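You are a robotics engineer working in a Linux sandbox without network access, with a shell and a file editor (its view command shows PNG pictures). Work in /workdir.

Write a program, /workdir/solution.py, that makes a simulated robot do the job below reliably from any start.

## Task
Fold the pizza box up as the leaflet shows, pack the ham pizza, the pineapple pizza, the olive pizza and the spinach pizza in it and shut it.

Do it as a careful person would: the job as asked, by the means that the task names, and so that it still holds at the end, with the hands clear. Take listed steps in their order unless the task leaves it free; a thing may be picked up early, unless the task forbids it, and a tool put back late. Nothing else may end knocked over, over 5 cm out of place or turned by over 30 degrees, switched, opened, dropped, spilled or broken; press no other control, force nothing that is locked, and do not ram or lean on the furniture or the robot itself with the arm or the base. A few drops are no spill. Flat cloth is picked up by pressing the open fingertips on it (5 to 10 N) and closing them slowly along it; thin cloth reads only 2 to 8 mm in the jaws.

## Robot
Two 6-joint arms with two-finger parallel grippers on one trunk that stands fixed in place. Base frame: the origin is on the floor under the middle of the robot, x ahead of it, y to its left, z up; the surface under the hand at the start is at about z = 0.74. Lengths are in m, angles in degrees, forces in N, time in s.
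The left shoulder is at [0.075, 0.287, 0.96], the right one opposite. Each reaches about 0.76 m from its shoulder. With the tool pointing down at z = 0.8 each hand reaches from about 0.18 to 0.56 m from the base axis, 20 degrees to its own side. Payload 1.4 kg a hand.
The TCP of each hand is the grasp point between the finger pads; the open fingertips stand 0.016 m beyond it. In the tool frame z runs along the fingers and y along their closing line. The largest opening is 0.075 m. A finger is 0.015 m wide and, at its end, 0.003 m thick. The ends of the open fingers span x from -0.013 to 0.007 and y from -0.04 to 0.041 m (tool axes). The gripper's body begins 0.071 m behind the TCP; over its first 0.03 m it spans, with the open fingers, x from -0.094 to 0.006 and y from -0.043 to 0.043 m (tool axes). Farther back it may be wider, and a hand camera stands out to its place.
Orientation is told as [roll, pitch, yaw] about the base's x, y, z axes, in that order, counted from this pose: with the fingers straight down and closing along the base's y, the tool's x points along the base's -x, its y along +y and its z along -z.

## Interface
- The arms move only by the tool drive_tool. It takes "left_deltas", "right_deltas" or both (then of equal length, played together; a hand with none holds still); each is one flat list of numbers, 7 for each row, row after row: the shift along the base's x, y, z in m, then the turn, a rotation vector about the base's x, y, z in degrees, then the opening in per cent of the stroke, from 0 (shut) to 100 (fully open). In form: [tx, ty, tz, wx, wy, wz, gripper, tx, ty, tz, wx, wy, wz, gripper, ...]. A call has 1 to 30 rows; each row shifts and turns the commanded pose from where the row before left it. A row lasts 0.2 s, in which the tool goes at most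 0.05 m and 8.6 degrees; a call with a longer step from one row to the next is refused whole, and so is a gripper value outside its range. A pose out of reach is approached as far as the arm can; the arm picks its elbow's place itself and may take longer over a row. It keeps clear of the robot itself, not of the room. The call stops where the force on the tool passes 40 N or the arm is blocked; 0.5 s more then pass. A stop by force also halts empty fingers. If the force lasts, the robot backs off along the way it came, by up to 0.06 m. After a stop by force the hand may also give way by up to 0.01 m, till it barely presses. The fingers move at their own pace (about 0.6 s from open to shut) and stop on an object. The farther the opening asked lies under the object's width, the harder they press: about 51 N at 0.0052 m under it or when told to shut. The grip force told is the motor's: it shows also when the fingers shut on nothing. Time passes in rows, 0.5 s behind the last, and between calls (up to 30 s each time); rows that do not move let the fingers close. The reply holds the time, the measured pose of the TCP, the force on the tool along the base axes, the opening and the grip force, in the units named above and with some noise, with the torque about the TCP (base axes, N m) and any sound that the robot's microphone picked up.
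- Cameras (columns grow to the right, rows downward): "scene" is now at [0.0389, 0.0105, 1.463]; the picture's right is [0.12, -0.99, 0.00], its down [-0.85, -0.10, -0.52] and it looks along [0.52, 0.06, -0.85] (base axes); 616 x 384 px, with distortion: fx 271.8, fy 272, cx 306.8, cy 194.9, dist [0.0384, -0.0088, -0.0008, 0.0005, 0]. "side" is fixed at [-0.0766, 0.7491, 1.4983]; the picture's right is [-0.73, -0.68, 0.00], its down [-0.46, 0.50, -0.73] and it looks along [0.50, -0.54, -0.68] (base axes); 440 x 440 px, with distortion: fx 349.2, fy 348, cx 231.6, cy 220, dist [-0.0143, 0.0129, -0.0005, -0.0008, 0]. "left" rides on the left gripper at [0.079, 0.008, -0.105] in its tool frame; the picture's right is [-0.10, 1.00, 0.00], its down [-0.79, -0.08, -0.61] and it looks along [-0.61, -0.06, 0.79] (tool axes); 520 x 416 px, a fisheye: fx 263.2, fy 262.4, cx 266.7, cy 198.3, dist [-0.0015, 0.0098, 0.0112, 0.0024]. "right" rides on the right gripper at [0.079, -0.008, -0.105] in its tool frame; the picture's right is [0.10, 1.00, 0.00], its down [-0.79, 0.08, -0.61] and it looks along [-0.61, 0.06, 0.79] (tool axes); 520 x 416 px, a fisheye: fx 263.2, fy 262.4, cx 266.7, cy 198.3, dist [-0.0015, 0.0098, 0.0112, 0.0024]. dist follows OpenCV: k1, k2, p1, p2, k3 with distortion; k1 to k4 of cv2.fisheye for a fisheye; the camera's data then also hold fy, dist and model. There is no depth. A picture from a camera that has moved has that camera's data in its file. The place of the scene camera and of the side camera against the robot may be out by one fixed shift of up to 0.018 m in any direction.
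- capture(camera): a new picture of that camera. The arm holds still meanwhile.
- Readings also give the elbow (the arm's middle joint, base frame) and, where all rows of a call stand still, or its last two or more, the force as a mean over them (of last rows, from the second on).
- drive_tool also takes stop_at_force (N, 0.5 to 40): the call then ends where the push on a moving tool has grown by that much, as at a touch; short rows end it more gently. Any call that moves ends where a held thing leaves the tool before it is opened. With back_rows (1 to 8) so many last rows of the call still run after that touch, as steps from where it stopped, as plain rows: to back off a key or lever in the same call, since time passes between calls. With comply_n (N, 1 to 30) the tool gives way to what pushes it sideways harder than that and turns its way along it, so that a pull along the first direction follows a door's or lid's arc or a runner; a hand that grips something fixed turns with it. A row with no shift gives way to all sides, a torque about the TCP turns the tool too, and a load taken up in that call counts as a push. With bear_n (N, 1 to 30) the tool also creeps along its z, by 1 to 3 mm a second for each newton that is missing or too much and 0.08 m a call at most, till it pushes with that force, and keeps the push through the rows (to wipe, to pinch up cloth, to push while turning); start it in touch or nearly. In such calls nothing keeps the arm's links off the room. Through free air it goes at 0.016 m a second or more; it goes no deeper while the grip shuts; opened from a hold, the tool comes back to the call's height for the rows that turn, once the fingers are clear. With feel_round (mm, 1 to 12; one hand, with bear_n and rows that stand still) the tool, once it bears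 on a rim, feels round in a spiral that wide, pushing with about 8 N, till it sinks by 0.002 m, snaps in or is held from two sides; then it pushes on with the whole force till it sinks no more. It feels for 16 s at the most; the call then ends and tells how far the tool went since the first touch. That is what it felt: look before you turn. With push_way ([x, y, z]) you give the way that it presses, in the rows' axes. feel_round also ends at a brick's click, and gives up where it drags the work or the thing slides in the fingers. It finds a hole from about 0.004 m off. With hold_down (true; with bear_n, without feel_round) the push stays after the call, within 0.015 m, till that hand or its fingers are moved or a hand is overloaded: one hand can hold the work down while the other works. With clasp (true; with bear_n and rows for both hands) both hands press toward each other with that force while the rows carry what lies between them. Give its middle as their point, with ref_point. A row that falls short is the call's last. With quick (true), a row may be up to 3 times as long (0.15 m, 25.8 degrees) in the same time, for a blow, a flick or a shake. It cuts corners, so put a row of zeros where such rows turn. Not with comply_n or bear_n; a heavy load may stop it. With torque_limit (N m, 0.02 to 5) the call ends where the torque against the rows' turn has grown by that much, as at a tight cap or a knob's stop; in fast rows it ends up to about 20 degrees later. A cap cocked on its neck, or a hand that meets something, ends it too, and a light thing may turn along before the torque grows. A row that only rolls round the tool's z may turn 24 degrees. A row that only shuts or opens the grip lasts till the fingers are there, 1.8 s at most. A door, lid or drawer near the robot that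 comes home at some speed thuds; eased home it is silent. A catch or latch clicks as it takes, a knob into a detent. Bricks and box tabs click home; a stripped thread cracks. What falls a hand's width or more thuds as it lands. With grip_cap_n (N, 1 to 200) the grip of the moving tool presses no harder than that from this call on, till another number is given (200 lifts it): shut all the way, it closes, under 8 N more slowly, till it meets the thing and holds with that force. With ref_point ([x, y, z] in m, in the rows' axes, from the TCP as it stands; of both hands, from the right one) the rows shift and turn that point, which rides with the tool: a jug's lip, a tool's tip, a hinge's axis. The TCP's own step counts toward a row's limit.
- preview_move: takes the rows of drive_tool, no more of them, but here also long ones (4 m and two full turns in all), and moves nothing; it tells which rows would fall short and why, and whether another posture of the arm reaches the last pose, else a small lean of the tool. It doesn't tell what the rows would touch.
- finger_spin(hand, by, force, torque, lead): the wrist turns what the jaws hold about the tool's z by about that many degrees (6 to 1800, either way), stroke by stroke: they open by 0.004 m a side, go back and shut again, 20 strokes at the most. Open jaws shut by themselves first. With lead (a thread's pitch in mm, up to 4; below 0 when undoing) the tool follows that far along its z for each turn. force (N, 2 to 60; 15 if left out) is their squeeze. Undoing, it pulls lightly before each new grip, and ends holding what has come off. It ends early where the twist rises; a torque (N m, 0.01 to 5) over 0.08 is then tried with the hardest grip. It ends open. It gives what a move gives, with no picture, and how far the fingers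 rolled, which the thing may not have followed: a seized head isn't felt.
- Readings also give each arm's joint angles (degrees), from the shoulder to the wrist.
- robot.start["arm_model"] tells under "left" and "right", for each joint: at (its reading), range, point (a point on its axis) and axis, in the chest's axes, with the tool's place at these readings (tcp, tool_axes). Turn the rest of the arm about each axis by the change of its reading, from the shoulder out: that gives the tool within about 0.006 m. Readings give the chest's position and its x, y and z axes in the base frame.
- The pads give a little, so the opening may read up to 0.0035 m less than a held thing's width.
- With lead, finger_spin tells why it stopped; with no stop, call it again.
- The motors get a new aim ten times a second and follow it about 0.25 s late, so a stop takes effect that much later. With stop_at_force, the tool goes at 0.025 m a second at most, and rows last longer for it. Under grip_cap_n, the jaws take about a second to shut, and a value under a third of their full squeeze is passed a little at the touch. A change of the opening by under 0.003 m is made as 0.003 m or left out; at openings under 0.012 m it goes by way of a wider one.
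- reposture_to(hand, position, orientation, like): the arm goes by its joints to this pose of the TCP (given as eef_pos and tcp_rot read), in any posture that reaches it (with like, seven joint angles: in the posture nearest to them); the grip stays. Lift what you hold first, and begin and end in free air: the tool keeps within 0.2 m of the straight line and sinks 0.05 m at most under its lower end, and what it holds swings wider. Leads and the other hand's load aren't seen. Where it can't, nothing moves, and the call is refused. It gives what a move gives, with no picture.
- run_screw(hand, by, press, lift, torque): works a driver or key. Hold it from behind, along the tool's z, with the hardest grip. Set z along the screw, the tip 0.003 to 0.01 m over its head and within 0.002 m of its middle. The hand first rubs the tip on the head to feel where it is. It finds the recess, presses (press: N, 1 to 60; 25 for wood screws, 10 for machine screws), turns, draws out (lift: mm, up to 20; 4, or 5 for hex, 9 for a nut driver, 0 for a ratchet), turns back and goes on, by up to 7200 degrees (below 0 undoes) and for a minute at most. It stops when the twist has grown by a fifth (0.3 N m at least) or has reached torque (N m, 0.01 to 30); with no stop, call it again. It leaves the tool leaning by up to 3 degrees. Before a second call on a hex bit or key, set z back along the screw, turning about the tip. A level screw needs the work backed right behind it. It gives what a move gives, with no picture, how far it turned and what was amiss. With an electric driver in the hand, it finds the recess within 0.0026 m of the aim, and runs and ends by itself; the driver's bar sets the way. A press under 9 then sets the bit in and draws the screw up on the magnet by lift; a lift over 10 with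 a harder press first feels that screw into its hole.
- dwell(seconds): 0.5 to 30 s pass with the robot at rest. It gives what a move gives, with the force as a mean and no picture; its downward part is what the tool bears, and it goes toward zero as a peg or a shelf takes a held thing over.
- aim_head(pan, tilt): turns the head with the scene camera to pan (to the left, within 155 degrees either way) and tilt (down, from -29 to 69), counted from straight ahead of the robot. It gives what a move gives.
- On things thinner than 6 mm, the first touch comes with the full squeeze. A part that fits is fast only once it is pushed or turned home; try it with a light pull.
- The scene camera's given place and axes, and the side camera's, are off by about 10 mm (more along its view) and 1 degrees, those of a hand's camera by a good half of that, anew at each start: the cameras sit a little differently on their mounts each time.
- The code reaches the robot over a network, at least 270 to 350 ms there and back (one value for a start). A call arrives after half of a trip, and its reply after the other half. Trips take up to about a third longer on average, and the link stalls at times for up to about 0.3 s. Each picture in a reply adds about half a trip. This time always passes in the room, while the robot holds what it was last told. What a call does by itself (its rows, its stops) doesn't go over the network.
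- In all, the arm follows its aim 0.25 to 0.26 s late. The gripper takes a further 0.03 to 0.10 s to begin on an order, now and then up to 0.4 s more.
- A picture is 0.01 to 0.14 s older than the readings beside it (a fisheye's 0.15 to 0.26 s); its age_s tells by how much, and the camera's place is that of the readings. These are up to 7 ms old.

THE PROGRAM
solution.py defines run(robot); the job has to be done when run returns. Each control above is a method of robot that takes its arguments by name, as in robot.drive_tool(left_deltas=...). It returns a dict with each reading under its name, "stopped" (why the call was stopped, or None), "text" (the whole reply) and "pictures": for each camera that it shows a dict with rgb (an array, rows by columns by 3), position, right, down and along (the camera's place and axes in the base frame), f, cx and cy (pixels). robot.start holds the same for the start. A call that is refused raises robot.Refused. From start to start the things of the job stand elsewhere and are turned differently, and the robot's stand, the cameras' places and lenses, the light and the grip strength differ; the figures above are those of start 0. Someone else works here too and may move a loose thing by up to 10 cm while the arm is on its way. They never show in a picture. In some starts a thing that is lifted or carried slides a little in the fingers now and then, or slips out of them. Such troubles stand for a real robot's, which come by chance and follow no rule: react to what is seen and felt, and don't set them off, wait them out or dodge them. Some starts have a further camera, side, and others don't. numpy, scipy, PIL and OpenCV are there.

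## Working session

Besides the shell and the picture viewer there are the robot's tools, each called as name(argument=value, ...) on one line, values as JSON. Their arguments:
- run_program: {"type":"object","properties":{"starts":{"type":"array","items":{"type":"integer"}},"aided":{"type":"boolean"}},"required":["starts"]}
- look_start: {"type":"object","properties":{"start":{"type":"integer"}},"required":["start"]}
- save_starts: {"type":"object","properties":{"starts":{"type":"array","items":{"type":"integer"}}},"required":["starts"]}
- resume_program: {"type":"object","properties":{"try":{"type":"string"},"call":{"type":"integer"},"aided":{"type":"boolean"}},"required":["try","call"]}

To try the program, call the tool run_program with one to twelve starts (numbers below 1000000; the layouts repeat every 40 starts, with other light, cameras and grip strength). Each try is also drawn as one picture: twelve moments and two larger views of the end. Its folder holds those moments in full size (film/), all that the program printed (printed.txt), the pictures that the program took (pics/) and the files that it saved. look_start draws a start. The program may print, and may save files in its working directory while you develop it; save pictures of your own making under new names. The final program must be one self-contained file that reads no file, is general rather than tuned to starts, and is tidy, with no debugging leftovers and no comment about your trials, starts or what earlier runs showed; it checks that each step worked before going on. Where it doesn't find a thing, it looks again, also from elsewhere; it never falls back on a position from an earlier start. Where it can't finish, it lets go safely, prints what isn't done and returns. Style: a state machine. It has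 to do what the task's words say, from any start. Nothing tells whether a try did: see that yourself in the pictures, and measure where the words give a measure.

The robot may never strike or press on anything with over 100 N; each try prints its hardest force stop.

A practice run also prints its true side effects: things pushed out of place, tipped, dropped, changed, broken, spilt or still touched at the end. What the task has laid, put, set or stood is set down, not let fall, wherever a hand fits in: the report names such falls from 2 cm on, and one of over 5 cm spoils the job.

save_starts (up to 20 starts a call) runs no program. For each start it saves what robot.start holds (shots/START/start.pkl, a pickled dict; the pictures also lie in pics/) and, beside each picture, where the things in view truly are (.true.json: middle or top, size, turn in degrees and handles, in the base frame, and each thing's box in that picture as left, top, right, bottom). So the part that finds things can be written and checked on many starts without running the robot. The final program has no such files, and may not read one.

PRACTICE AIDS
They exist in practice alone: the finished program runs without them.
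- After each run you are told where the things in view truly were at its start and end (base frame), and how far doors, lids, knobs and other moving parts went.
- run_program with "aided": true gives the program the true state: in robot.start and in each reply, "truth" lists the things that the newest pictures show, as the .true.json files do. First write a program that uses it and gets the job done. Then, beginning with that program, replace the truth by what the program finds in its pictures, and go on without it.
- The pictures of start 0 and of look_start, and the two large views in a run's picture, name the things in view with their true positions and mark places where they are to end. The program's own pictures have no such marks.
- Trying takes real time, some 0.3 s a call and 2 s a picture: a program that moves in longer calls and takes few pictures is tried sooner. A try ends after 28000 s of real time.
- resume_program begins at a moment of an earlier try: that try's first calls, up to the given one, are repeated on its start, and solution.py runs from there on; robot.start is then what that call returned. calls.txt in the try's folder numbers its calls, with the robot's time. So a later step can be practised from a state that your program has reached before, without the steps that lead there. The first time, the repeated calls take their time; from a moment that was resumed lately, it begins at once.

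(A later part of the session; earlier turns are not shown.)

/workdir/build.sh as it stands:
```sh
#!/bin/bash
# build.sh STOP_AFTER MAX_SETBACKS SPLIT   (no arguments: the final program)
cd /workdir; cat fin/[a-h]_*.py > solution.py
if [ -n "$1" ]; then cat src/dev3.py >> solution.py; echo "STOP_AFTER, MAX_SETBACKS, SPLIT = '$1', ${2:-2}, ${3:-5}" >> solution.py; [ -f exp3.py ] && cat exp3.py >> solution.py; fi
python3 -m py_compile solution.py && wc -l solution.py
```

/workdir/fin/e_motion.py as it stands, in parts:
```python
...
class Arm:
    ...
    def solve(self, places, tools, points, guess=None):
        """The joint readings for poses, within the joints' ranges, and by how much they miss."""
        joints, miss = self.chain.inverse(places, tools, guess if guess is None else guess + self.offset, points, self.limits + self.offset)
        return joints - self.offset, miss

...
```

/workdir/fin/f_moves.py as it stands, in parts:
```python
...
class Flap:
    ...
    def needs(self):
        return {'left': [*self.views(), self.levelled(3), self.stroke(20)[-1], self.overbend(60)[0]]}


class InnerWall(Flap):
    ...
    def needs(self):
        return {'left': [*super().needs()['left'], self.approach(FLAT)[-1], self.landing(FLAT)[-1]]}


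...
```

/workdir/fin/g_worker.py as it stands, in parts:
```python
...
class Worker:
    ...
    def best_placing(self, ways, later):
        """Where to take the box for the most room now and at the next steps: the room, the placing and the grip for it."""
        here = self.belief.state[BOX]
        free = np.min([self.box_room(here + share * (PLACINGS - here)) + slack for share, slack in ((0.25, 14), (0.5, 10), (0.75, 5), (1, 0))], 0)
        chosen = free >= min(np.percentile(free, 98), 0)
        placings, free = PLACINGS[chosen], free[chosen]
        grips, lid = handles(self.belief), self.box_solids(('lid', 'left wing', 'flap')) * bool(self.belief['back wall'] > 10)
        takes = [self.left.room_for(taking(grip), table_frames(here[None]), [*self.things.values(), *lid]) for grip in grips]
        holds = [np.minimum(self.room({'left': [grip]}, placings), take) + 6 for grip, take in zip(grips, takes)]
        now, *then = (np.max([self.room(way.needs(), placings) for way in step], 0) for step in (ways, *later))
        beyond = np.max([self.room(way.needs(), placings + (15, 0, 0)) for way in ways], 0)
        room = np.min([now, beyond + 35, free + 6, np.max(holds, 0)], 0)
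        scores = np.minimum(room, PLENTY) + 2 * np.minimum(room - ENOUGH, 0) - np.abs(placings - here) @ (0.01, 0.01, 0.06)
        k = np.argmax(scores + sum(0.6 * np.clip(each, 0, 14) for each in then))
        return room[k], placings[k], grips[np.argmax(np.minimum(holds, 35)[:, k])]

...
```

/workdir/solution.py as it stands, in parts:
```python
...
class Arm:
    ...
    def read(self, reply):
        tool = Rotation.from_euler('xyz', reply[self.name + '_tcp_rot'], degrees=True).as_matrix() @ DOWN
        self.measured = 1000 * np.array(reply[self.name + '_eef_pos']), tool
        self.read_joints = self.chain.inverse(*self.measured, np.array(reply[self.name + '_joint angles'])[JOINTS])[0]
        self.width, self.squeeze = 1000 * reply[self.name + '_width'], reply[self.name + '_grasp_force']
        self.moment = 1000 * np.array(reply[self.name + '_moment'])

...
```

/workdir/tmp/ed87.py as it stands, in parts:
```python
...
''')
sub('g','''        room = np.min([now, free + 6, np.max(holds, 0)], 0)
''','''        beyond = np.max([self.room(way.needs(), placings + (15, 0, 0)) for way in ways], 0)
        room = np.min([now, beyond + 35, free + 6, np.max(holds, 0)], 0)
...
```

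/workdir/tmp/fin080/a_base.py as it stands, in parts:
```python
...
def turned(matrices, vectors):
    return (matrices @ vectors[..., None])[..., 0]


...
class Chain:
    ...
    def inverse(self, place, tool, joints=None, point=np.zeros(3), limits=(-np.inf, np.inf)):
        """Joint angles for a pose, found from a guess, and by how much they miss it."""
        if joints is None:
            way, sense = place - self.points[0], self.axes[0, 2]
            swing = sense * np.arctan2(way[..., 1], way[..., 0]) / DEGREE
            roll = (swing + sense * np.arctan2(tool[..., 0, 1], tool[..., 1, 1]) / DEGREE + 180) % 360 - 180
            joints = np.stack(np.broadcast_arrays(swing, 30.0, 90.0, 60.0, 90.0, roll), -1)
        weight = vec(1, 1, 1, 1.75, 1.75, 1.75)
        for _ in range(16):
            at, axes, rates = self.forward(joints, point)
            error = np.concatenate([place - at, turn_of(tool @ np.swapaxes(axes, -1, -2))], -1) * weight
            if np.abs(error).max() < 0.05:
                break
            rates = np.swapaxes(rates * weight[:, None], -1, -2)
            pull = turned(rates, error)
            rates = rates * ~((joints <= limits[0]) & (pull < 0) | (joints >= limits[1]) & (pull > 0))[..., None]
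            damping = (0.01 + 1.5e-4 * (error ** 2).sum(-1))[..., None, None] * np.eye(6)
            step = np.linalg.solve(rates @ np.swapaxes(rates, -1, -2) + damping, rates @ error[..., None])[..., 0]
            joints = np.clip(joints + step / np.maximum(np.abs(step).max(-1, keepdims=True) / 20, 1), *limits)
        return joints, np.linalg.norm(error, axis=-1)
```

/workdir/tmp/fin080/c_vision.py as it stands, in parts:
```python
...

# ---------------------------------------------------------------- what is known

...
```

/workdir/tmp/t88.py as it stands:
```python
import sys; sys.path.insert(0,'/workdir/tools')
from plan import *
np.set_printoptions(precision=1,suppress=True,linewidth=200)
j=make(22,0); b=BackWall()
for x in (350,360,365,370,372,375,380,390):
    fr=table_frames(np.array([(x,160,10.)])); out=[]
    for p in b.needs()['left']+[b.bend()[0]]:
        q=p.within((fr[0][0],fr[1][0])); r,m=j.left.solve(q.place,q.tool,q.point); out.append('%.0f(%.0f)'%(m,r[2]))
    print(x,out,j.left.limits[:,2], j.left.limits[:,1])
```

```bash
cd /workdir && cat > tmp/ed88.py <<'EOF'
import sys; sys.path.insert(0,'/workdir/tools'); from sub import *
sub('g','''        beyond = np.max([self.room(way.needs(), placings + (15, 0, 0)) for way in ways], 0)
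        room = np.min([now, beyond + 35, free + 6, np.max(holds, 0)], 0)
''','''        room = np.min([now, free + 6, np.max(holds, 0)], 0)
''')
sub('a','''            pull = turned(rates, error)
            rates = rates * ~((joints <= limits[0]) & (pull < 0) | (joints >= limits[1]) & (pull > 0))[..., None]
            damping = (0.01 + 1.5e-4 * (error ** 2).sum(-1))[..., None, None] * np.eye(6)
            step = np.linalg.solve(rates @ np.swapaxes(rates, -1, -2) + damping, rates @ error[..., None])[..., 0]
''','''            damping = (0.01 + 1.5e-4 * (error ** 2).sum(-1))[..., None, None] * np.eye(6)
            for _ in range(3):
                step = np.linalg.solve(rates @ np.swapaxes(rates, -1, -2) + damping, rates @ error[..., None])[..., 0]
                stopped = (joints <= limits[0]) & (step < 0) | (joints >= limits[1]) & (step > 0)
                if not stopped.any():
                    break
                rates = rates * ~stopped[..., None]
''')
EOF
python3 tmp/ed88.py && python3 tmp/t88.py && (timeout 200 python3 tools/plan.py 0 0 18 20 > tmp/p1.txt & timeout 200 python3 tools/plan.py 0 22 28 31 > tmp/p2.txt; wait; cat tmp/p1.txt tmp/p2.txt)
```

```text
350 ['0(89)', '0(45)', '0(51)', '0(94)', '0(128)', '0(169)', '0(42)'] [ 23. 174.] [-87. 117.]
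360 ['0(86)', '0(35)', '0(44)', '0(90)', '0(126)', '0(167)', '0(30)'] [ 23. 174.] [-87. 117.]
365 ['0(85)', '0(28)', '0(39)', '0(88)', '0(124)', '0(167)', '0(23)'] [ 23. 174.] [-87. 117.]
370 ['0(83)', '1(23)', '0(34)', '0(87)', '0(123)', '0(166)', '2(23)'] [ 23. 174.] [-87. 117.]
372 ['0(83)', '2(23)', '0(31)', '0(86)', '0(123)', '0(165)', '3(23)'] [ 23. 174.] [-87. 117.]
375 ['0(82)', '3(23)', '0(26)', '0(85)', '0(122)', '0(165)', '4(23)'] [ 23. 174.] [-87. 117.]
380 ['0(80)', '5(23)', '1(23)', '0(83)', '0(121)', '0(164)', '6(23)'] [ 23. 174.] [-87. 117.]
390 ['0(77)', '8(23)', '5(23)', '0(79)', '0(118)', '0(162)', '9(23)'] [ 23. 174.] [-87. 117.]
0 [373. 142.  -2.]  ls3:20 rs1:10 rbe0:25 lbe0:24 >460,120,-10 rfe0:16 lfe0:22 >440,120,10 iw1:17 hk0:19 fw0:9 >240,100,30 lw3:21 rw0:14 fl1:14 >340,120,30 bw0:22 p0:43 p0:43 p0:42 p0:28 lid0:25
   23s
18 [393.  75.  -2.]  ls4:21 rs0:15 rbe0:12 >280,40,10 lbe0:20 >460,40,-10 rfe0:16 lfe0:13 >440,60,10 iw1:13 hk0:21 fw0:8 >220,180,-30 lw2:19 rw2:18 >200,0,30 fl1:19 >320,20,10 bw0:23 p0:43 p1:35 p0:42 p1:42 >320,20,30 lid0:26
   29s
20 [394. 307.  -8.]  ls0:20 rs1:20 >280,220,0 rbe0:13 lbe0:11 >380,180,10 rfe0:4 >420,180,0 lfe0:17 iw0:9 hk0:12 >460,200,-10 fw0:0 >280,140,40 lw3:21 rw0:14 fl1:13 >380,180,20 bw0:23 >300,160,10 p0:33 p1:15 p0:33 p1:27 >340,160,20 lid2:29
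   39s
22 [360. 225.   6.]  ls3:20 rs2:17 >300,180,10 rbe0:15 lbe0:24 >380,180,10 rfe0:4 >420,180,0 lfe0:17 iw0:9 hk0:12 >460,160,-10 fw0:3 >200,300,-20 lw0:20 rw0:21 >200,100,40 fl1:18 >360,180,10 bw0:13 >300,160,10 p0:33 p1:15 p0:33 p1:27 >340,180,20 lid2:21
   33s
28 [430. 242. -12.]  ls0:21 rs0:21 >320,220,-10 rbe0:13 lbe0:20 >420,160,0 rfe0:3 lfe0:17 >440,180,10 iw1:15 hk0:17 >460,160,-10 fw0:3 >280,140,40 lw3:21 rw0:14 fl1:8 >340,140,30 bw0:17 p0:39 p0:43 p0:37 p0:26 lid0:18
   17s
31 [362. 171.  -5.]  ls3:20 rs0:20 rbe0:17 lbe0:23 >460,120,-10 rfe0:16 lfe0:22 >440,120,10 iw1:17 hk0:19 fw0:9 >240,100,30 lw3:21 rw0:14 fl1:14 >340,100,30 bw0:22 p0:43 p0:43 p0:42 p0:43 lid0:24
   23s
```

```bash
cd /workdir && sed -i 's/^# ---------------------------------------------------------------- what is known$/&/' fin/c_vision.py && ./build.sh DONE 4 5 && (python3 tools/fake2.py 5 > tmp/p1.txt 2>&1 & python3 tools/fake2.py 22 > tmp/p2.txt 2>&1; wait; tail -n 3 tmp/p1.txt tmp/p2.txt); ./build.sh; python3 - <<'EOF'
import ast,re,collections
src=open('/workdir/solution.py').read(); t=ast.parse(src)
words=collections.Counter(re.findall(r'[A-Za-z_]\w*',src))
defs=set()
for n in ast.walk(t):
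    if isinstance(n,(ast.FunctionDef,ast.ClassDef)): defs.add(n.name)
    if isinstance(n,ast.Name) and isinstance(n.ctx,ast.Store): defs.add(n.id)
    if isinstance(n,ast.Attribute) and isinstance(n.ctx,ast.Store): defs.add(n.attr)
    if isinstance(n,ast.alias): defs.add(n.asname or n.name)
    if isinstance(n,ast.arg): defs.add(n.arg)
print('once:',[d for d in defs if words[d]<2])
print([l for l in src.splitlines() if re.search(r'open\(|pickle|truth|trial |start \d|debug|TODO|print',l)])
print(max(map(len,src.splitlines())), src.count('\n\n\n\n'))
EOF
cat tools/fake2.py | head -60
```

```text
2068 solution.py
==> tmp/p1.txt <==
t=1122 calls=461 miss=0.1 state=DONE {}

==> tmp/p2.txt <==
t=1191 calls=497 miss=0.1 state=DONE {}
1949 solution.py
once: ['lid_edges', 'survey', '__post_init__', 'second_hand', 'back_wall', '__getitem__', 'front_wall', 'sides']
['        trial = deepcopy(self)', "                print('Not done:', '; '.join(state.value for state in states[states.index(self.state):-1]) + '.')", "        print('The box is folded, packed and shut.')", "            print(f'Setback in {self.state.value}: {setback}')"]
178 0
"""Smoke test of the built solution.py (dev or final) with perfect tracking and stubbed looks."""
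import sys,os,pickle
LAY=pickle.load(open('/workdir/tmp/layouts.pkl','rb')); S=int(sys.argv[1]); st=pickle.load(open(f'/workdir/shots/{S}/start.pkl','rb'))
exec(compile(open('/workdir/solution.py').read(),'/workdir/solution.py','exec')); os.makedirs('/workdir/tmp/fk',exist_ok=True); os.chdir('/workdir/tmp/fk')
src=open('/workdir/tools/fake.py').read(); exec(src[src.index('class Fake'):src.index('class J(')])
exec(src[src.index('class J('):src.index('    def level')].replace('class J(Job)','class J'))
for n in ('study','spot_pizzas','picture'): setattr(Job,n,getattr(J,n))
_i=Job.__init__
def init(s,robot): R.job=s; _i(s,robot)
Job.__init__=init
l=LAY[S]; find_box=lambda p,b:l['box']; find_board=lambda p:(l['board'],1); find_leaflet=lambda p:(l['leaflet'] if l['sure'] else vec(560,380,0),1)
Belief.sight_fingertips=lambda *a:True
R=Fake(st); run(R); sys.stdout.write('t=%d calls=%d miss=%.1f state=%s %s\n'%(R.t,R.n,R.worst,R.job.state.name,dict(R.job.setbacks)))
```

```bash
cd /workdir && python3 tools/fake2.py 18 | tail -n 3; grep -h "short by" runs/080_*/dev.txt | cut -c1-170 | head -20; grep -c "short by" runs/080_*/dev.txt | tr '\n' ' '; cat tmp/ed85.py | head -40; diff <(cat tmp/fin080/g_worker.py) fin/g_worker.py | head -90
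```

```text
The box is folded, packed and shut.
t=1158 calls=482 miss=0.1 state=DONE {}
1039 !! ed as far as the arm can: row 4 (row 4: the arm would meet the robot's body; short by 0.005 m and 2.0 degrees)
1040 !! ed as far as the arm can: row 1 (row 1: the arm would meet the robot's body; short by 0.038 m and 7.0 degrees)
799 !! ed as far as the arm can: row 5 (row 5: the arm would meet the robot's body; short by 0.012 m and 0.0 degrees)
809 !! ed as far as the arm can: row 5 (row 5: the arm would meet the robot's body; short by 0.008 m and 0.0 degrees)
810 !! hed as far as the arm can: row 1 (row 1: the arm would meet the robot's body; short by 0.02 m and 1.0 degrees)
820 !! ed as far as the arm can: row 5 (row 5: the arm would meet the robot's body; short by 0.011 m and 0.0 degrees)
830 !! ed as far as the arm can: row 5 (row 5: the arm would meet the robot's body; short by 0.004 m and 0.0 degrees)
831 !! ed as far as the arm can: row 1 (row 1: the arm would meet the robot's body; short by 0.018 m and 1.0 degrees)
runs/080_start100/dev.txt:0 runs/080_start102/dev.txt:2 runs/080_start107/dev.txt:6 runs/080_start108/dev.txt:0 runs/080_start70/dev.txt:0 runs/080_start71/dev.txt:0 runs/080_start72/dev.txt:0 runs/080_start75/dev.txt:0 runs/080_start76/dev.txt:0 runs/080_start78/dev.txt:0 runs/080_start80/dev.txt:0 runs/080_start84/dev.txt:0 import sys
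sys.path.insert(0,'/workdir/tools'); from sub import *
between('g', "    def send(self, arm, rows, cap):", "    def do(self, arm, poses", '''    def send(self, arm, rows, cap):
        """One call of drive_tool; gives what stopped it, and the row that fell short with how far."""
        reply = self.robot.drive_tool(**{arm.name + '_deltas': rows.ravel().tolist()}, grip_cap_n=float(cap))
        for each in self.arms.values():
            each.read(reply)
        self.clock = reply['clock']
        self.clicks += sum(line.count('click') for line in reply['text'].splitlines() if line.startswith('heard'))
        short = re.search(r'row (\\d+): .*?short by ([\\d.]+) m', reply['text'])
        return reply['stopped'], short and (int(short[1]), 1000 * float(short[2]))

    def drive(self, arm, aims, cap):
        """A stop slackens both arms, and a row that falls short ends its call; the move goes on if no harm was done."""
        rows, owners = arm.rows(aims)
        for first in range(0, len(rows), 30):
            stop, short = self.send(arm, rows[first:first + 30], cap)
            if stop:
                for each in self.arms.values():
                    each.sent = each.measured
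                if 'held thing' not in stop:
                    raise Setback(stop)
                self.hold_on(self.other(arm))
                played = min(first + int(re.search(r'row (\\d+)', stop)[1]), len(rows))
                return self.drive(arm, aims[owners[played - 1]:], cap)
            if short:
                played, miss = first + short[0], short[1]
                arm.take_back(rows[played:], miss)
                if miss > 8:
                    raise Setback(f'the {arm.name} hand falls short')
                return self.drive(arm, aims[owners[played - 1] + 1:], cap)

''')
sub('g', "        self.things, self.rigid, self.clicks = {}, {}, 0\n", "        self.things, self.rigid, self.clicks, self.clock = {}, {}, 0, 0\n")
sub('e', "    def rows(self, aims):", '''    def take_back(self, rows, miss):
        """Take rows off the count that were not played; unless it is held up, the arm shows where it has been sent."""
        place, tool = self.sent
        for row in rows[::-1]:
            place, tool = place - 1000 * row[:3], rotation(-row[3:6]) @ tool
        self.sent = (place, tool) if np.linalg.norm(place - self.measured[0]) > miss + 15 else self.measured
5a6
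> PATIENCE = 3600  # seconds, after which the job is given up
30c31
<         self.things, self.rigid, self.clicks = {}, {}, 0
---
>         self.things, self.rigid, self.clicks, self.clock = {}, {}, 0, 0
36c37
<         """One call of drive_tool; gives what stopped it, and how far it fell short."""
---
>         """One call of drive_tool; gives what stopped it, and the row that fell short with how far."""
39a41
>         self.clock = reply['clock']
41c43,44
<         return reply['stopped'], [1000 * float(short) for short in re.findall(r'short by ([\d.]+) m', reply['text'])]
---
>         short = re.search(r'row (\d+): .*?short by ([\d.]+) m', reply['text'])
>         return reply['stopped'], short and (int(short[1]), 1000 * float(short[2]))
44c47
<         """A stop slackens both arms, falling short only one; the move goes on if no harm was done."""
---
>         """A stop slackens both arms, and a row that falls short ends its call; the move goes on if no harm was done."""
48,53d50
<             for each in self.arms.values() if stop else [arm] * bool(short):
<                 each.sent = each.measured
<             if stop and 'held thing' not in stop:
<                 raise Setback(stop)
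<             if max(short, default=0) > 8:
<                 raise Setback(f'the {arm.name} hand falls short')
54a52,55
>                 for each in self.arms.values():
>                     each.sent = each.measured
>                 if 'held thing' not in stop:
>                     raise Setback(stop)
56,59c57,64
<                 row = min(first + int(re.search(r'row (\d+)', stop)[1]), len(rows))
<                 return self.drive(arm, aims[owners[row - 1]:], cap)
<             if short and len(rows) > first + 30:
<                 return self.drive(arm, aims[owners[first + 30]:], cap)
---
>                 played = min(first + int(re.search(r'row (\d+)', stop)[1]), len(rows))
>                 return self.drive(arm, aims[owners[played - 1]:], cap)
>             if short:
>                 played, miss = first + short[0], short[1]
>                 arm.take_back(rows[played:], miss)
>                 if miss > 8:
>                     raise Setback(f'the {arm.name} hand falls short')
>                 return self.drive(arm, aims[owners[played - 1] + 1:], cap)
67c72
<     def bear(self, arm, pose):
---
>     def bear(self, arm, pose, frame=None):
71c76
<                 return self.do(arm, [pose.but(push=share * pose.push)])
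---
>                 return self.do(arm, [pose.but(push=share * pose.push)], frame)
77a83
>         """Build the push up again that a stop has slackened."""
79c85,86
<             self.drive(arm, [arm.last_aim], arm.want.cap)
---
>             pose, arm.want = arm.want, arm.want.but(push=np.zeros(3))
>             self.bear(arm, pose, IN_ROOM)
144a152,153
>         if self.clock > PATIENCE:
>             raise Setback('the time is up')
173c182
<     def room(self, needs, placings=None, solids=()):
---
>     def room(self, needs, placings=None):
176c185
<         rooms = [self.arms[hand].room_for(poses, frames, [*self.things.values(), *solids]) for hand, poses in needs.items()]
---
>         rooms = [self.arms[hand].room_for(poses, frames, self.things.values()) for hand, poses in needs.items()]
192c201,202
<         holds = [np.minimum(self.room({'left': [grip]}, placings), self.room({'left': [grip]}, solids=lid)) + 6 for grip in grips]
---
>         takes = [self.left.room_for(taking(grip), table_frames(here[None]), [*self.things.values(), *lid]) for grip in grips]
>         holds = [np.minimum(self.room({'left': [grip]}, placings), take) + 6 for grip, take in zip(grips, takes)]
200,202c210,215
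<         """The way to do a step that leaves the arms room; the box is moved first where none does."""
<         room = max(self.room(way.needs())[0] for way in ways)
<         if room < ENOUGH and self.belief['left side'] > 60 and self.belief['lid'] < 45:
---
>         """The way to do a step that leaves the arms room; where none does the box is moved first, and again if it ends amiss."""
>         movable = self.belief['left side'] > 60 and self.belief['lid'] < 45
>         for least in (ENOUGH, 0, -8):
>             room = max(self.room(way.needs())[0] for way in ways)
>             if room >= least or not movable:
>                 break
204,205c217,219
```

```bash
cd /workdir && ./build.sh && grep -c "DEV\|pickle" solution.py; tail -n 4 solution.py; mkdir -p tmp/fin_final && cp fin/* solution.py tmp/fin_final/ && md5sum solution.py
```

```text
1949 solution.py
0


def run(robot):
    Job(robot).run()
25e4ed5a999ff65a32b9bcf363d5c3b2  solution.py
```

run_program(starts=[121,126,129,133,137,138,142,145,147,153,154,159], aided=false)

```text
start 121: the program ran to its end; ended at 1998 s after 837 calls; force stops 2, the hardest at 42 N; side effects: none; picture: runs/081_start121/film.png
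truly, at the start (base frame, m): pizza box middle [0.412, 0.193, 0.741], turned -102.0 degrees; ham pizza middle [0.419, -0.061, 0.759], turned 96.0 degrees; pizza box inside top [0.414, 0.193, 0.743], turned -102.0 degrees; pineapple pizza middle [0.429, -0.151, 0.759], turned 166.0 degrees; olive pizza middle [0.509, -0.051, 0.759], turned -124.0 degrees; spinach pizza middle [0.519, -0.141, 0.759], turned -54.0 degrees; pizza box right front ear middle [0.275, 0.102, 0.741], turned to -0.0 degrees (shut 90.0, open 0.0); pizza box front wall middle [0.301, 0.217, 0.741], turned to -0.0 degrees (shut 90.0, open 0.0); pizza box right side middle [0.387, 0.078, 0.741], turned to 0.0 degrees (shut 90.0, open 0.0); pizza box wall top middle [0.274, 0.223, 0.741], turned to -0.0 degrees (shut 90.0, open 0.0); pizza box inner wall middle [0.248, 0.229, 0.741], turned to 0.0 degrees (shut 90.0, open 0.0); pizza box right back ear middle [0.497, 0.054, 0.741], turned to 0.0 degrees (shut 90.0, open 0.0); pizza box left front ear middle [0.325, 0.333, 0.741], turned to -0.0 degrees (shut 90.0, open 0.0); pizza box back wall middle [0.523, 0.17, 0.741], turned to -0.0 degrees (shut 90.0, open 0.0); pizza box left side middle [0.437, 0.309, 0.741], turned to 0.0 degrees (shut 90.0, open 0.0); small beech board middle [0.469, -0.101, 0.745], turned 96.0 degrees
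truly, at the end (base frame, m): pizza box middle [0.345, 0.109, 0.741], turned -60.0 degrees; ham pizza middle [0.362, 0.158, 0.752], turned 128.0 degrees; pizza box inside top [0.347, 0.11, 0.743], turned -60.0 degrees; pineapple pizza middle [0.401, 0.095, 0.752], turned -163.0 degrees; olive pizza middle [0.301, 0.128, 0.752], turned -93.0 degrees; spinach pizza middle [0.336, 0.065, 0.752], turned -24.0 degrees; pizza box left lid wing middle [0.304, 0.188, 0.773], turned to 91.6 degrees (shut 90.0, open 0.0); pizza box left side middle [0.298, 0.191, 0.766], turned to 89.4 degrees (shut 90.0, open 0.0); pizza box left back ear middle [0.386, 0.209, 0.766], turned to 90.2 degrees (shut 90.0, open 0.0); pizza box left front ear middle [0.238, 0.123, 0.766], turned to 89.6 degrees (shut 90.0, open 0.0); pizza box lid middle [0.351, 0.112, 0.792], turned to 91.0 degrees (shut 90.0, open 0.0); pizza box back wall middle [0.424, 0.153, 0.766], turned to 87.3 degrees (shut 90.0, open 0.0); napkin middle [0.586, -0.348, 0.759], its own corners [[0.569, -0.426, 0.741], [0.507, -0.328, 0.741], [0.677, -0.251, 0.741], [0.71, -0.429, 0.741]], 32% lying open; pizza box wall top middle [0.27, 0.066, 0.79], turned to 81.1 degrees (shut 90.0, open 0.0); pizza box lid flap middle [0.278, 0.07, 0.775], turned to 88.3 degrees (shut 90.0, open 0.0)
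truly, parts that move: pizza box right front ear turns from 90 (shut) to 0 (open) degrees: -0 at the start, -9 to 139.6 on the way, 89.6 at the end; pizza box front wall turns from 90 (shut) to 0 (open) degrees: -0 at the start, -1.1 to 90.7 on the way, 89.5 at the end; pizza box right side turns from 90 (shut) to 0 (open) degrees: 0 at the start, 0 to 140.4 on the way, 89.5 at the end; pizza box wall top turns from 90 (shut) to 0 (open) degrees: -0 at the start, -0 to 82.4 on the way, 81.1 at the end; pizza box inner wall turns from 90 (shut) to 0 (open) degrees: 0 at the start, 0 to 136.7 on the way, 98 at the end; pizza box right back ear turns from 90 (shut) to 0 (open) degrees: 0 at the start, -9.3 to 156.3 on the way, 89.8 at the end; pizza box left front ear turns from 90 (shut) to 0 (open) degrees: -0 at the start, -13.3 to 144 on the way, 89.6 at the end; pizza box back wall turns from 90 (shut) to 0 (open) degrees: -0 at the start, -0.7 to 87.3 on the way, 87.3 at the end
The box is folded, packed and shut.

start 126: the program ran to its end; ended at 2291 s after 942 calls; force stops 0; side effects: none; picture: runs/081_start126/film.png
truly, at the start (base frame, m): pizza box middle [0.352, 0.187, 0.741], turned -95.0 degrees; ham pizza middle [0.447, -0.138, 0.759], turned -77.0 degrees; pizza box inside top [0.353, 0.186, 0.743], turned -95.0 degrees; pineapple pizza middle [0.426, -0.051, 0.759], turned -7.0 degrees; olive pizza middle [0.36, -0.159, 0.759], turned 63.0 degrees; spinach pizza middle [0.339, -0.072, 0.759], turned 133.0 degrees; small beech board middle [0.393, -0.105, 0.745], turned -77.0 degrees; pizza box right side middle [0.342, 0.069, 0.741], turned to 0.0 degrees (shut 90.0, open 0.0); pizza box front wall middle [0.239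, 0.196, 0.741], turned to -0.0 degrees (shut 90.0, open 0.0); pizza box right front ear middle [0.227, 0.078, 0.741], turned to -0.0 degrees (shut 90.0, open 0.0); pizza box wall top middle [0.211, 0.198, 0.741], turned to -0.0 degrees (shut 90.0, open 0.0); pizza box inner wall middle [0.185, 0.2, 0.741], turned to 0.0 degrees (shut 90.0, open 0.0); pizza box back wall middle [0.464, 0.177, 0.741], turned to -0.0 degrees (shut 90.0, open 0.0); pizza box right back ear middle [0.454, 0.06, 0.741], turned to 0.0 degrees (shut 90.0, open 0.0); pizza box left side middle [0.361, 0.304, 0.741], turned to 0.0 degrees (shut 90.0, open 0.0); pizza box left front ear middle [0.247, 0.314, 0.741], turned to -0.0 degrees (shut 90.0, open 0.0)
truly, at the end (base frame, m): pizza box middle [0.319, 0.137, 0.741], turned -69.0 degrees; ham pizza middle [0.371, 0.12, 0.752], turned -56.0 degrees; pizza box inside top [0.321, 0.137, 0.743], turned -69.0 degrees; pineapple pizza middle [0.34, 0.178, 0.752], turned 13.0 degrees; olive pizza middle [0.304, 0.092, 0.752], turned 85.0 degrees; spinach pizza middle [0.275, 0.159, 0.752], turned 155.0 degrees; pizza box left lid wing middle [0.291, 0.222, 0.774], turned to 90.3 degrees (shut 90.0, open 0.0); pizza box left side middle [0.286, 0.225, 0.766], turned to 89.6 degrees (shut 90.0, open 0.0); pizza box left back ear middle [0.375, 0.23, 0.766], turned to 90.0 degrees (shut 90.0, open 0.0); pizza box left front ear middle [0.216, 0.167, 0.766], turned to 89.6 degrees (shut 90.0, open 0.0); napkin middle [0.536, -0.398, 0.759], its own corners [[0.519, -0.476, 0.741], [0.457, -0.378, 0.741], [0.627, -0.301, 0.741], [0.66, -0.479, 0.741]], 32% lying open; pizza box lid middle [0.326, 0.139, 0.792], turned to 90.7 degrees (shut 90.0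, open 0.0); pizza box back wall middle [0.403, 0.169, 0.766], turned to 87.3 degrees (shut 90.0, open 0.0); pizza box wall top middle [0.239, 0.106, 0.79], turned to 84.0 degrees (shut 90.0, open 0.0); pizza box lid flap middle [0.246, 0.109, 0.776], turned to 88.5 degrees (shut 90.0, open 0.0); pizza box inner wall middle [0.242, 0.108, 0.767], turned to 95.1 degrees (shut 90.0, open 0.0)
truly, parts that move: pizza box right side turns from 90 (shut) to 0 (open) degrees: 0 at the start, 0 to 142 on the way, 89.4 at the end; pizza box front wall turns from 90 (shut) to 0 (open) degrees: -0 at the start, -0.7 to 90.6 on the way, 89.4 at the end; pizza box right front ear turns from 90 (shut) to 0 (open) degrees: -0 at the start, -12.4 to 138.8 on the way, 89.6 at the end; pizza box wall top turns from 90 (shut) to 0 (open) degrees: -0 at the start, -0 to 86.1 on the way, 84 at the end; pizza box inner wall turns from 90 (shut) to 0 (open) degrees: 0 at the start, -0.1 to 135.8 on the way, 95.1 at the end; pizza box back wall turns from 90 (shut) to 0 (open) degrees: -0 at the start, -2.2 to 87.3 on the way, 87.3 at the end; pizza box right back ear turns from 90 (shut) to 0 (open) degrees: 0 at the start, -12.6 to 156.6 on the way, 89.4 at the end; pizza box left side turns from 90 (shut) to 0 (open) degrees: 0 at the start, 0 to 143.7 on the way, 89.6 at the end
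The box is folded, packed and shut.

start 129: the program ran to its end; ended at 2327 s after 945 calls; force stops 1, the hardest at 40 N; side effects: none; picture: runs/081_start129/film.png
truly, at the start (base frame, m): pizza box middle [0.292, 0.205, 0.741], turned -104.0 degrees; ham pizza middle [0.495, -0.084, 0.759], turned 3.0 degrees; pizza box inside top [0.294, 0.205, 0.743], turned -104.0 degrees; pineapple pizza middle [0.405, -0.09, 0.759], turned 73.0 degrees; olive pizza middle [0.501, -0.174, 0.759], turned 143.0 degrees; spinach pizza middle [0.411, -0.179, 0.759], turned -147.0 degrees; pizza box back wall middle [0.402, 0.178, 0.741], turned to -0.0 degrees (shut 90.0, open 0.0); pizza box right back ear middle [0.374, 0.064, 0.741], turned to 0.0 degrees (shut 90.0, open 0.0); pizza box right side middle [0.264, 0.09, 0.741], turned to 0.0 degrees (shut 90.0, open 0.0); pizza box left back ear middle [0.43, 0.293, 0.741], turned to 0.0 degrees (shut 90.0, open 0.0); pizza box left side middle [0.32, 0.32, 0.741], turned to 0.0 degrees (shut 90.0, open 0.0); pizza box lid middle [0.507, 0.153, 0.741], turned to 0.0 degrees (shut 90.0, open 0.0); pizza box right lid wing middle [0.485, 0.047, 0.741], turned to 0.0 degrees (shut 90.0, open 0.0); pizza box front wall middle [0.182, 0.232, 0.741], turned to -0.0 degrees (shut 90.0, open 0.0); pizza box left lid wing middle [0.536, 0.257, 0.741], turned to 0.0 degrees (shut 90.0, open 0.0); small beech board middle [0.453, -0.132, 0.745], turned 3.0 degrees
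truly, at the end (base frame, m): pizza box middle [0.326, 0.146, 0.741], turned -80.0 degrees; ham pizza middle [0.292, 0.177, 0.752], turned 38.0 degrees; pizza box inside top [0.328, 0.147, 0.743], turned -80.0 degrees; pineapple pizza middle [0.36, 0.192, 0.752], turned 86.0 degrees; olive pizza middle [0.305, 0.11, 0.752], turned 174.0 degrees; spinach pizza middle [0.371, 0.124, 0.752], turned -135.0 degrees; pizza box left lid wing middle [0.315, 0.235, 0.773], turned to 91.2 degrees (shut 90.0, open 0.0); pizza box left side middle [0.31, 0.239, 0.766], turned to 89.4 degrees (shut 90.0, open 0.0); pizza box left front ear middle [0.231, 0.196, 0.766], turned to 89.6 degrees (shut 90.0, open 0.0); pizza box left back ear middle [0.399, 0.227, 0.766], turned to 90.3 degrees (shut 90.0, open 0.0); pizza box lid middle [0.334, 0.148, 0.791], turned to 91.3 degrees (shut 90.0, open 0.0); napkin middle [0.536, -0.398, 0.759], its own corners [[0.519, -0.476, 0.741], [0.457, -0.378, 0.741], [0.628, -0.301, 0.741], [0.66, -0.479, 0.741]], 32% lying open; pizza box wall top middle [0.242, 0.132, 0.79], turned to 81.9 degrees (shut 90.0, open 0.0); pizza box lid flap middle [0.25, 0.133, 0.774], turned to 88.1 degrees (shut 90.0, open 0.0); pizza box inner wall middle [0.245, 0.132, 0.767], turned to 97.1 degrees (shut 90.0, open 0.0); pizza box front wall middle [0.238, 0.131, 0.766], turned to 89.5 degrees (shut 90.0, open 0.0)
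truly, parts that move: pizza box back wall turns from 90 (shut) to 0 (open) degrees: -0 at the start, -1.6 to 39.1 on the way, 37.3 at the end; pizza box right back ear turns from 90 (shut) to 0 (open) degrees: 0 at the start, -11.4 to 155.6 on the way, 89.7 at the end; pizza box right side turns from 90 (shut) to 0 (open) degrees: 0 at the start, 0 to 141.4 on the way, 89.4 at the end; pizza box left back ear turns from 90 (shut) to 0 (open) degrees: 0 at the start, -14.5 to 159.8 on the way, 90.3 at the end; pizza box left side turns from 90 (shut) to 0 (open) degrees: 0 at the start, 0 to 142.8 on the way, 89.4 at the end; pizza box lid turns from 90 (shut) to 0 (open) degrees: 0 at the start, -1.1 to 91.7 on the way, 91.3 at the end; pizza box right lid wing turns from 90 (shut) to 0 (open) degrees: 0 at the start, 0 to 168.3 on the way, 100.9 at the end; pizza box front wall turns from 90 (shut) to 0 (open) degrees: -0 at the start, -1.6 to 90.5 on the way, 89.5 at the end
The box is folded, packed and shut.

start 133: the program ran to its end; ended at 2426 s after 980 calls; force stops 5, the hardest at 56 N; side effects: none; picture: runs/081_start133/film.png
truly, at the start (base frame, m): pizza box middle [0.342, 0.167, 0.741], turned -100.0 degrees; ham pizza middle [0.433, -0.068, 0.759], turned -16.0 degrees; pizza box inside top [0.343, 0.167, 0.743], turned -100.0 degrees; pineapple pizza middle [0.347, -0.044, 0.759], turned 54.0 degrees; olive pizza middle [0.409, -0.154, 0.759], turned 124.0 degrees; spinach pizza middle [0.323, -0.13, 0.759], turned -166.0 degrees; small beech board middle [0.378, -0.099, 0.745], turned -16.0 degrees; pizza box front wall middle [0.23, 0.188, 0.741], turned to -0.0 degrees (shut 90.0, open 0.0); pizza box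 right side middle [0.321, 0.051, 0.741], turned to 0.0 degrees (shut 90.0, open 0.0); pizza box wall top middle [0.203, 0.192, 0.741], turned to -0.0 degrees (shut 90.0, open 0.0); pizza box right front ear middle [0.207, 0.072, 0.741], turned to -0.0 degrees (shut 90.0, open 0.0); pizza box inner wall middle [0.177, 0.197, 0.741], turned to 0.0 degrees (shut 90.0, open 0.0); pizza box back wall middle [0.453, 0.147, 0.741], turned to -0.0 degrees (shut 90.0, open 0.0); pizza box left side middle [0.363, 0.283, 0.741], turned to 0.0 degrees (shut 90.0, open 0.0); pizza box right back ear middle [0.431, 0.031, 0.741], turned to 0.0 degrees (shut 90.0, open 0.0); pizza box left front ear middle [0.25, 0.304, 0.741], turned to -0.0 degrees (shut 90.0, open 0.0)
truly, at the end (base frame, m): pizza box middle [0.316, 0.149, 0.741], turned -72.0 degrees; ham pizza middle [0.281, 0.179, 0.752], turned 25.0 degrees; pizza box inside top [0.317, 0.15, 0.743], turned -72.0 degrees; pineapple pizza middle [0.342, 0.193, 0.752], turned 73.0 degrees; olive pizza middle [0.301, 0.109, 0.752], turned 163.0 degrees; spinach pizza middle [0.363, 0.129, 0.752], turned -147.0 degrees; pizza box left lid wing middle [0.291, 0.236, 0.773], turned to 89.7 degrees (shut 90.0, open 0.0); pizza box left side middle [0.286, 0.239, 0.766], turned to 89.6 degrees (shut 90.0, open 0.0); pizza box left back ear middle [0.376, 0.24, 0.766], turned to 90.0 degrees (shut 90.0, open 0.0); pizza box left front ear middle [0.214, 0.184, 0.766], turned to 89.6 degrees (shut 90.0, open 0.0); pizza box lid middle [0.322, 0.152, 0.791], turned to 91.3 degrees (shut 90.0, open 0.0); napkin middle [0.536, -0.398, 0.759], its own corners [[0.519, -0.476, 0.741], [0.457, -0.378, 0.741], [0.627, -0.301, 0.741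], [0.66, -0.479, 0.741]], 32% lying open; pizza box back wall middle [0.401, 0.178, 0.766], turned to 87.4 degrees (shut 90.0, open 0.0); pizza box wall top middle [0.234, 0.122, 0.79], turned to 80.7 degrees (shut 90.0, open 0.0); pizza box lid flap middle [0.242, 0.125, 0.774], turned to 88.1 degrees (shut 90.0, open 0.0); pizza box inner wall middle [0.238, 0.124, 0.767], turned to 98.3 degrees (shut 90.0, open 0.0)
truly, parts that move: pizza box front wall turns from 90 (shut) to 0 (open) degrees: -0 at the start, -1.2 to 90.6 on the way, 89.5 at the end; pizza box right side turns from 90 (shut) to 0 (open) degrees: 0 at the start, 0 to 141.6 on the way, 89.6 at the end; pizza box wall top turns from 90 (shut) to 0 (open) degrees: -0 at the start, -0.1 to 83 on the way, 80.7 at the end; pizza box right front ear turns from 90 (shut) to 0 (open) degrees: -0 at the start, -11.7 to 140 on the way, 89.6 at the end; pizza box inner wall turns from 90 (shut) to 0 (open) degrees: 0 at the start, -0.1 to 139.2 on the way, 98.3 at the end; pizza box back wall turns from 90 (shut) to 0 (open) degrees: -0 at the start, -1.5 to 87.4 on the way, 87.4 at the end; pizza box left side turns from 90 (shut) to 0 (open) degrees: 0 at the start, 0 to 141.9 on the way, 89.6 at the end; pizza box right back ear turns from 90 (shut) to 0 (open) degrees: 0 at the start, -12 to 156.4 on the way, 90.7 at the end
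Setback in creasing the inner wall: stopped in row 2 (left hand): the force on the tool passed its limit at 56 N (the readings are from after the stop); the commanded pose is now the measured one
The box is folded, packed and shut.

start 137: the program ran to its end; ended at 2185 s after 877 calls; force stops 0; side effects: none; picture: runs/081_start137/film.png
truly, at the start (base frame, m): pizza box middle [0.33, 0.206, 0.741], turned -86.0 degrees; ham pizza middle [0.404, -0.111, 0.759], turned -95.0 degrees; pizza box inside top [0.332, 0.206, 0.743], turned -86.0 degrees; pineapple pizza middle [0.412, -0.022, 0.759], turned -25.0 degrees; olive pizza middle [0.314, -0.103, 0.759], turned 45.0 degrees; spinach pizza middle [0.323, -0.013, 0.759], turned 115.0 degrees; small beech board middle [0.363, -0.062, 0.745], turned -95.0 degrees; pizza box right side middle [0.339, 0.088, 0.741], turned to 0.0 degrees (shut 90.0, open 0.0); pizza box back wall middle [0.443, 0.215, 0.741], turned to -0.0 degrees (shut 90.0, open 0.0); pizza box right back ear middle [0.452, 0.097, 0.741], turned to 0.0 degrees (shut 90.0, open 0.0); pizza box front wall middle [0.217, 0.198, 0.741], turned to -0.0 degrees (shut 90.0, open 0.0); pizza box left side middle [0.321, 0.324, 0.741], turned to 0.0 degrees (shut 90.0, open 0.0); pizza box right front ear middle [0.225, 0.08, 0.741], turned to -0.0 degrees (shut 90.0, open 0.0); pizza box wall top middle [0.19, 0.195, 0.741], turned to -0.0 degrees (shut 90.0, open 0.0); pizza box left back ear middle [0.434, 0.333, 0.741], turned to 0.0 degrees (shut 90.0, open 0.0); pizza box inner wall middle [0.163, 0.193, 0.741], turned to 0.0 degrees (shut 90.0, open 0.0)
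truly, at the end (base frame, m): pizza box middle [0.328, 0.177, 0.741], turned -69.0 degrees; ham pizza middle [0.308, 0.134, 0.752], turned -55.0 degrees; pizza box inside top [0.329, 0.178, 0.743], turned -69.0 degrees; pineapple pizza middle [0.281, 0.198, 0.752], turned 16.0 degrees; olive pizza middle [0.378, 0.174, 0.752], turned 41.0 degrees; spinach pizza middle [0.346, 0.22, 0.752], turned 132.0 degrees; pizza box left lid wing middle [0.299, 0.262, 0.774], turned to 91.0 degrees (shut 90.0, open 0.0); pizza box left side middle [0.294, 0.265, 0.766], turned to 89.5 degrees (shut 90.0, open 0.0); pizza box left back ear middle [0.384, 0.27, 0.766], turned to 90.0 degrees (shut 90.0, open 0.0); pizza box left front ear middle [0.224, 0.207, 0.766], turned to 89.6 degrees (shut 90.0, open 0.0); pizza box lid middle [0.334, 0.18, 0.792], turned to 90.9 degrees (shut 90.0, open 0.0); box leaflet middle [0.531, 0.622, 0.873], turned -73.0 degrees; pizza box wall top middle [0.247, 0.147, 0.79], turned to 87.3 degrees (shut 90.0, open 0.0); pizza box back wall middle [0.412, 0.209, 0.766], turned to 87.3 degrees (shut 90.0, open 0.0); pizza box lid flap middle [0.255, 0.15, 0.775], turned to 88.4 degrees (shut 90.0, open 0.0); pizza box inner wall middle [0.251, 0.148, 0.766], turned to 91.8 degrees (shut 90.0, open 0.0)
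truly, parts that move: pizza box right side turns from 90 (shut) to 0 (open) degrees: 0 at the start, 0 to 142.6 on the way, 89.4 at the end; pizza box back wall turns from 90 (shut) to 0 (open) degrees: -0 at the start, -1.6 to 87.3 on the way, 87.3 at the end; pizza box right back ear turns from 90 (shut) to 0 (open) degrees: 0 at the start, -14 to 156.7 on the way, 89.5 at the end; pizza box front wall turns from 90 (shut) to 0 (open) degrees: -0 at the start, -1.1 to 90.6 on the way, 89.4 at the end; pizza box left side turns from 90 (shut) to 0 (open) degrees: 0 at the start, 0 to 141.9 on the way, 89.5 at the end; pizza box right front ear turns from 90 (shut) to 0 (open) degrees: -0 at the start, -13.8 to 137.2 on the way, 89.6 at the end; pizza box wall top turns from 90 (shut) to 0 (open) degrees: -0 at the start, -0 to 89.6 on the way, 87.3 at the end; pizza box left back ear turns from 90 (shut) to 0 (open) degrees: 0 at the start, -12.6 to 159 on the way, 90 at the end
The box is folded, packed and shut.

start 138: the program ran to its end; ended at 2993 s after 1159 calls; force stops 1, the hardest at 40 N; side effects: none; picture: runs/081_start138/film.png
truly, at the start (base frame, m): pizza box middle [0.393, 0.075, 0.741], turned -92.0 degrees; ham pizza middle [0.483, -0.153, 0.759], turned -2.0 degrees; pizza box inside top [0.395, 0.075, 0.743], turned -92.0 degrees; pineapple pizza middle [0.394, -0.15, 0.759], turned 68.0 degrees; olive pizza middle [0.48, -0.242, 0.759], turned 138.0 degrees; spinach pizza middle [0.391, -0.239, 0.759], turned -152.0 degrees; pizza box wall top middle [0.252, 0.079, 0.741], turned to -0.0 degrees (shut 90.0, open 0.0); pizza box front wall middle [0.28, 0.078, 0.741], turned to -0.0 degrees (shut 90.0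, open 0.0); pizza box inner wall middle [0.225, 0.08, 0.741], turned to 0.0 degrees (shut 90.0, open 0.0); pizza box right front ear middle [0.275, -0.04, 0.741], turned to -0.0 degrees (shut 90.0, open 0.0); small beech board middle [0.437, -0.196, 0.745], turned -2.0 degrees; pizza box left front ear middle [0.281, 0.196, 0.741], turned to -0.0 degrees (shut 90.0, open 0.0); pizza box right side middle [0.39, -0.043, 0.741], turned to 0.0 degrees (shut 90.0, open 0.0); pizza box left side middle [0.396, 0.193, 0.741], turned to 0.0 degrees (shut 90.0, open 0.0); pizza box right back ear middle [0.502, -0.046, 0.741], turned to 0.0 degrees (shut 90.0, open 0.0); pizza box back wall middle [0.506, 0.072, 0.741], turned to -0.0 degrees (shut 90.0, open 0.0)
truly, at the end (base frame, m): pizza box middle [0.275, 0.004, 0.741], turned -58.0 degrees; ham pizza middle [0.235, 0.02, 0.752], turned 50.0 degrees; pizza box inside top [0.276, 0.005, 0.743], turned -58.0 degrees; pineapple pizza middle [0.291, 0.057, 0.752], turned 101.0 degrees; olive pizza middle [0.272, -0.041, 0.752], turned -169.0 degrees; spinach pizza middle [0.329, -0.004, 0.752], turned -121.0 degrees; box leaflet middle [0.524, 0.437, 0.873], turned -93.0 degrees; pizza box left lid wing middle [0.385, 0.177, 0.825], turned to 90.5 degrees (shut 90.0, open 0.0); napkin middle [0.536, -0.498, 0.759], its own corners [[0.519, -0.576, 0.741], [0.457, -0.478, 0.741], [0.627, -0.401, 0.741], [0.66, -0.579, 0.741]], 32% lying open; small beech board middle [0.437, -0.198, 0.745], turned -1.0 degrees; pizza box lid flap middle [0.483, 0.133, 0.886], turned to 75.9 degrees (shut 90.0, open 0.0); pizza box left back ear middle [0.313, 0.107, 0.766], turned to 87.2 degrees (shut 90.0, open 0.0); pizza box right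 front ear middle [0.236, -0.096, 0.766], turned to 89.6 degrees (shut 90.0, open 0.0); pizza box left side middle [0.225, 0.084, 0.766], turned to 88.9 degrees (shut 90.0, open 0.0)
truly, parts that move: pizza box wall top turns from 90 (shut) to 0 (open) degrees: -0 at the start, -0 to 87.8 on the way, 84.6 at the end; pizza box front wall turns from 90 (shut) to 0 (open) degrees: -0 at the start, -0.9 to 91.2 on the way, 89.4 at the end; pizza box inner wall turns from 90 (shut) to 0 (open) degrees: 0 at the start, 0 to 116.9 on the way, 94.5 at the end; pizza box right front ear turns from 90 (shut) to 0 (open) degrees: -0 at the start, -12.5 to 139.5 on the way, 89.6 at the end; pizza box left front ear turns from 90 (shut) to 0 (open) degrees: -0 at the start, -15.1 to 143.9 on the way, 89.6 at the end; pizza box right side turns from 90 (shut) to 0 (open) degrees: 0 at the start, 0 to 142.1 on the way, 88.9 at the end; pizza box left side turns from 90 (shut) to 0 (open) degrees: 0 at the start, 0 to 143.2 on the way, 88.9 at the end; pizza box right back ear turns from 90 (shut) to 0 (open) degrees: 0 at the start, -12.8 to 154.7 on the way, 87.2 at the end
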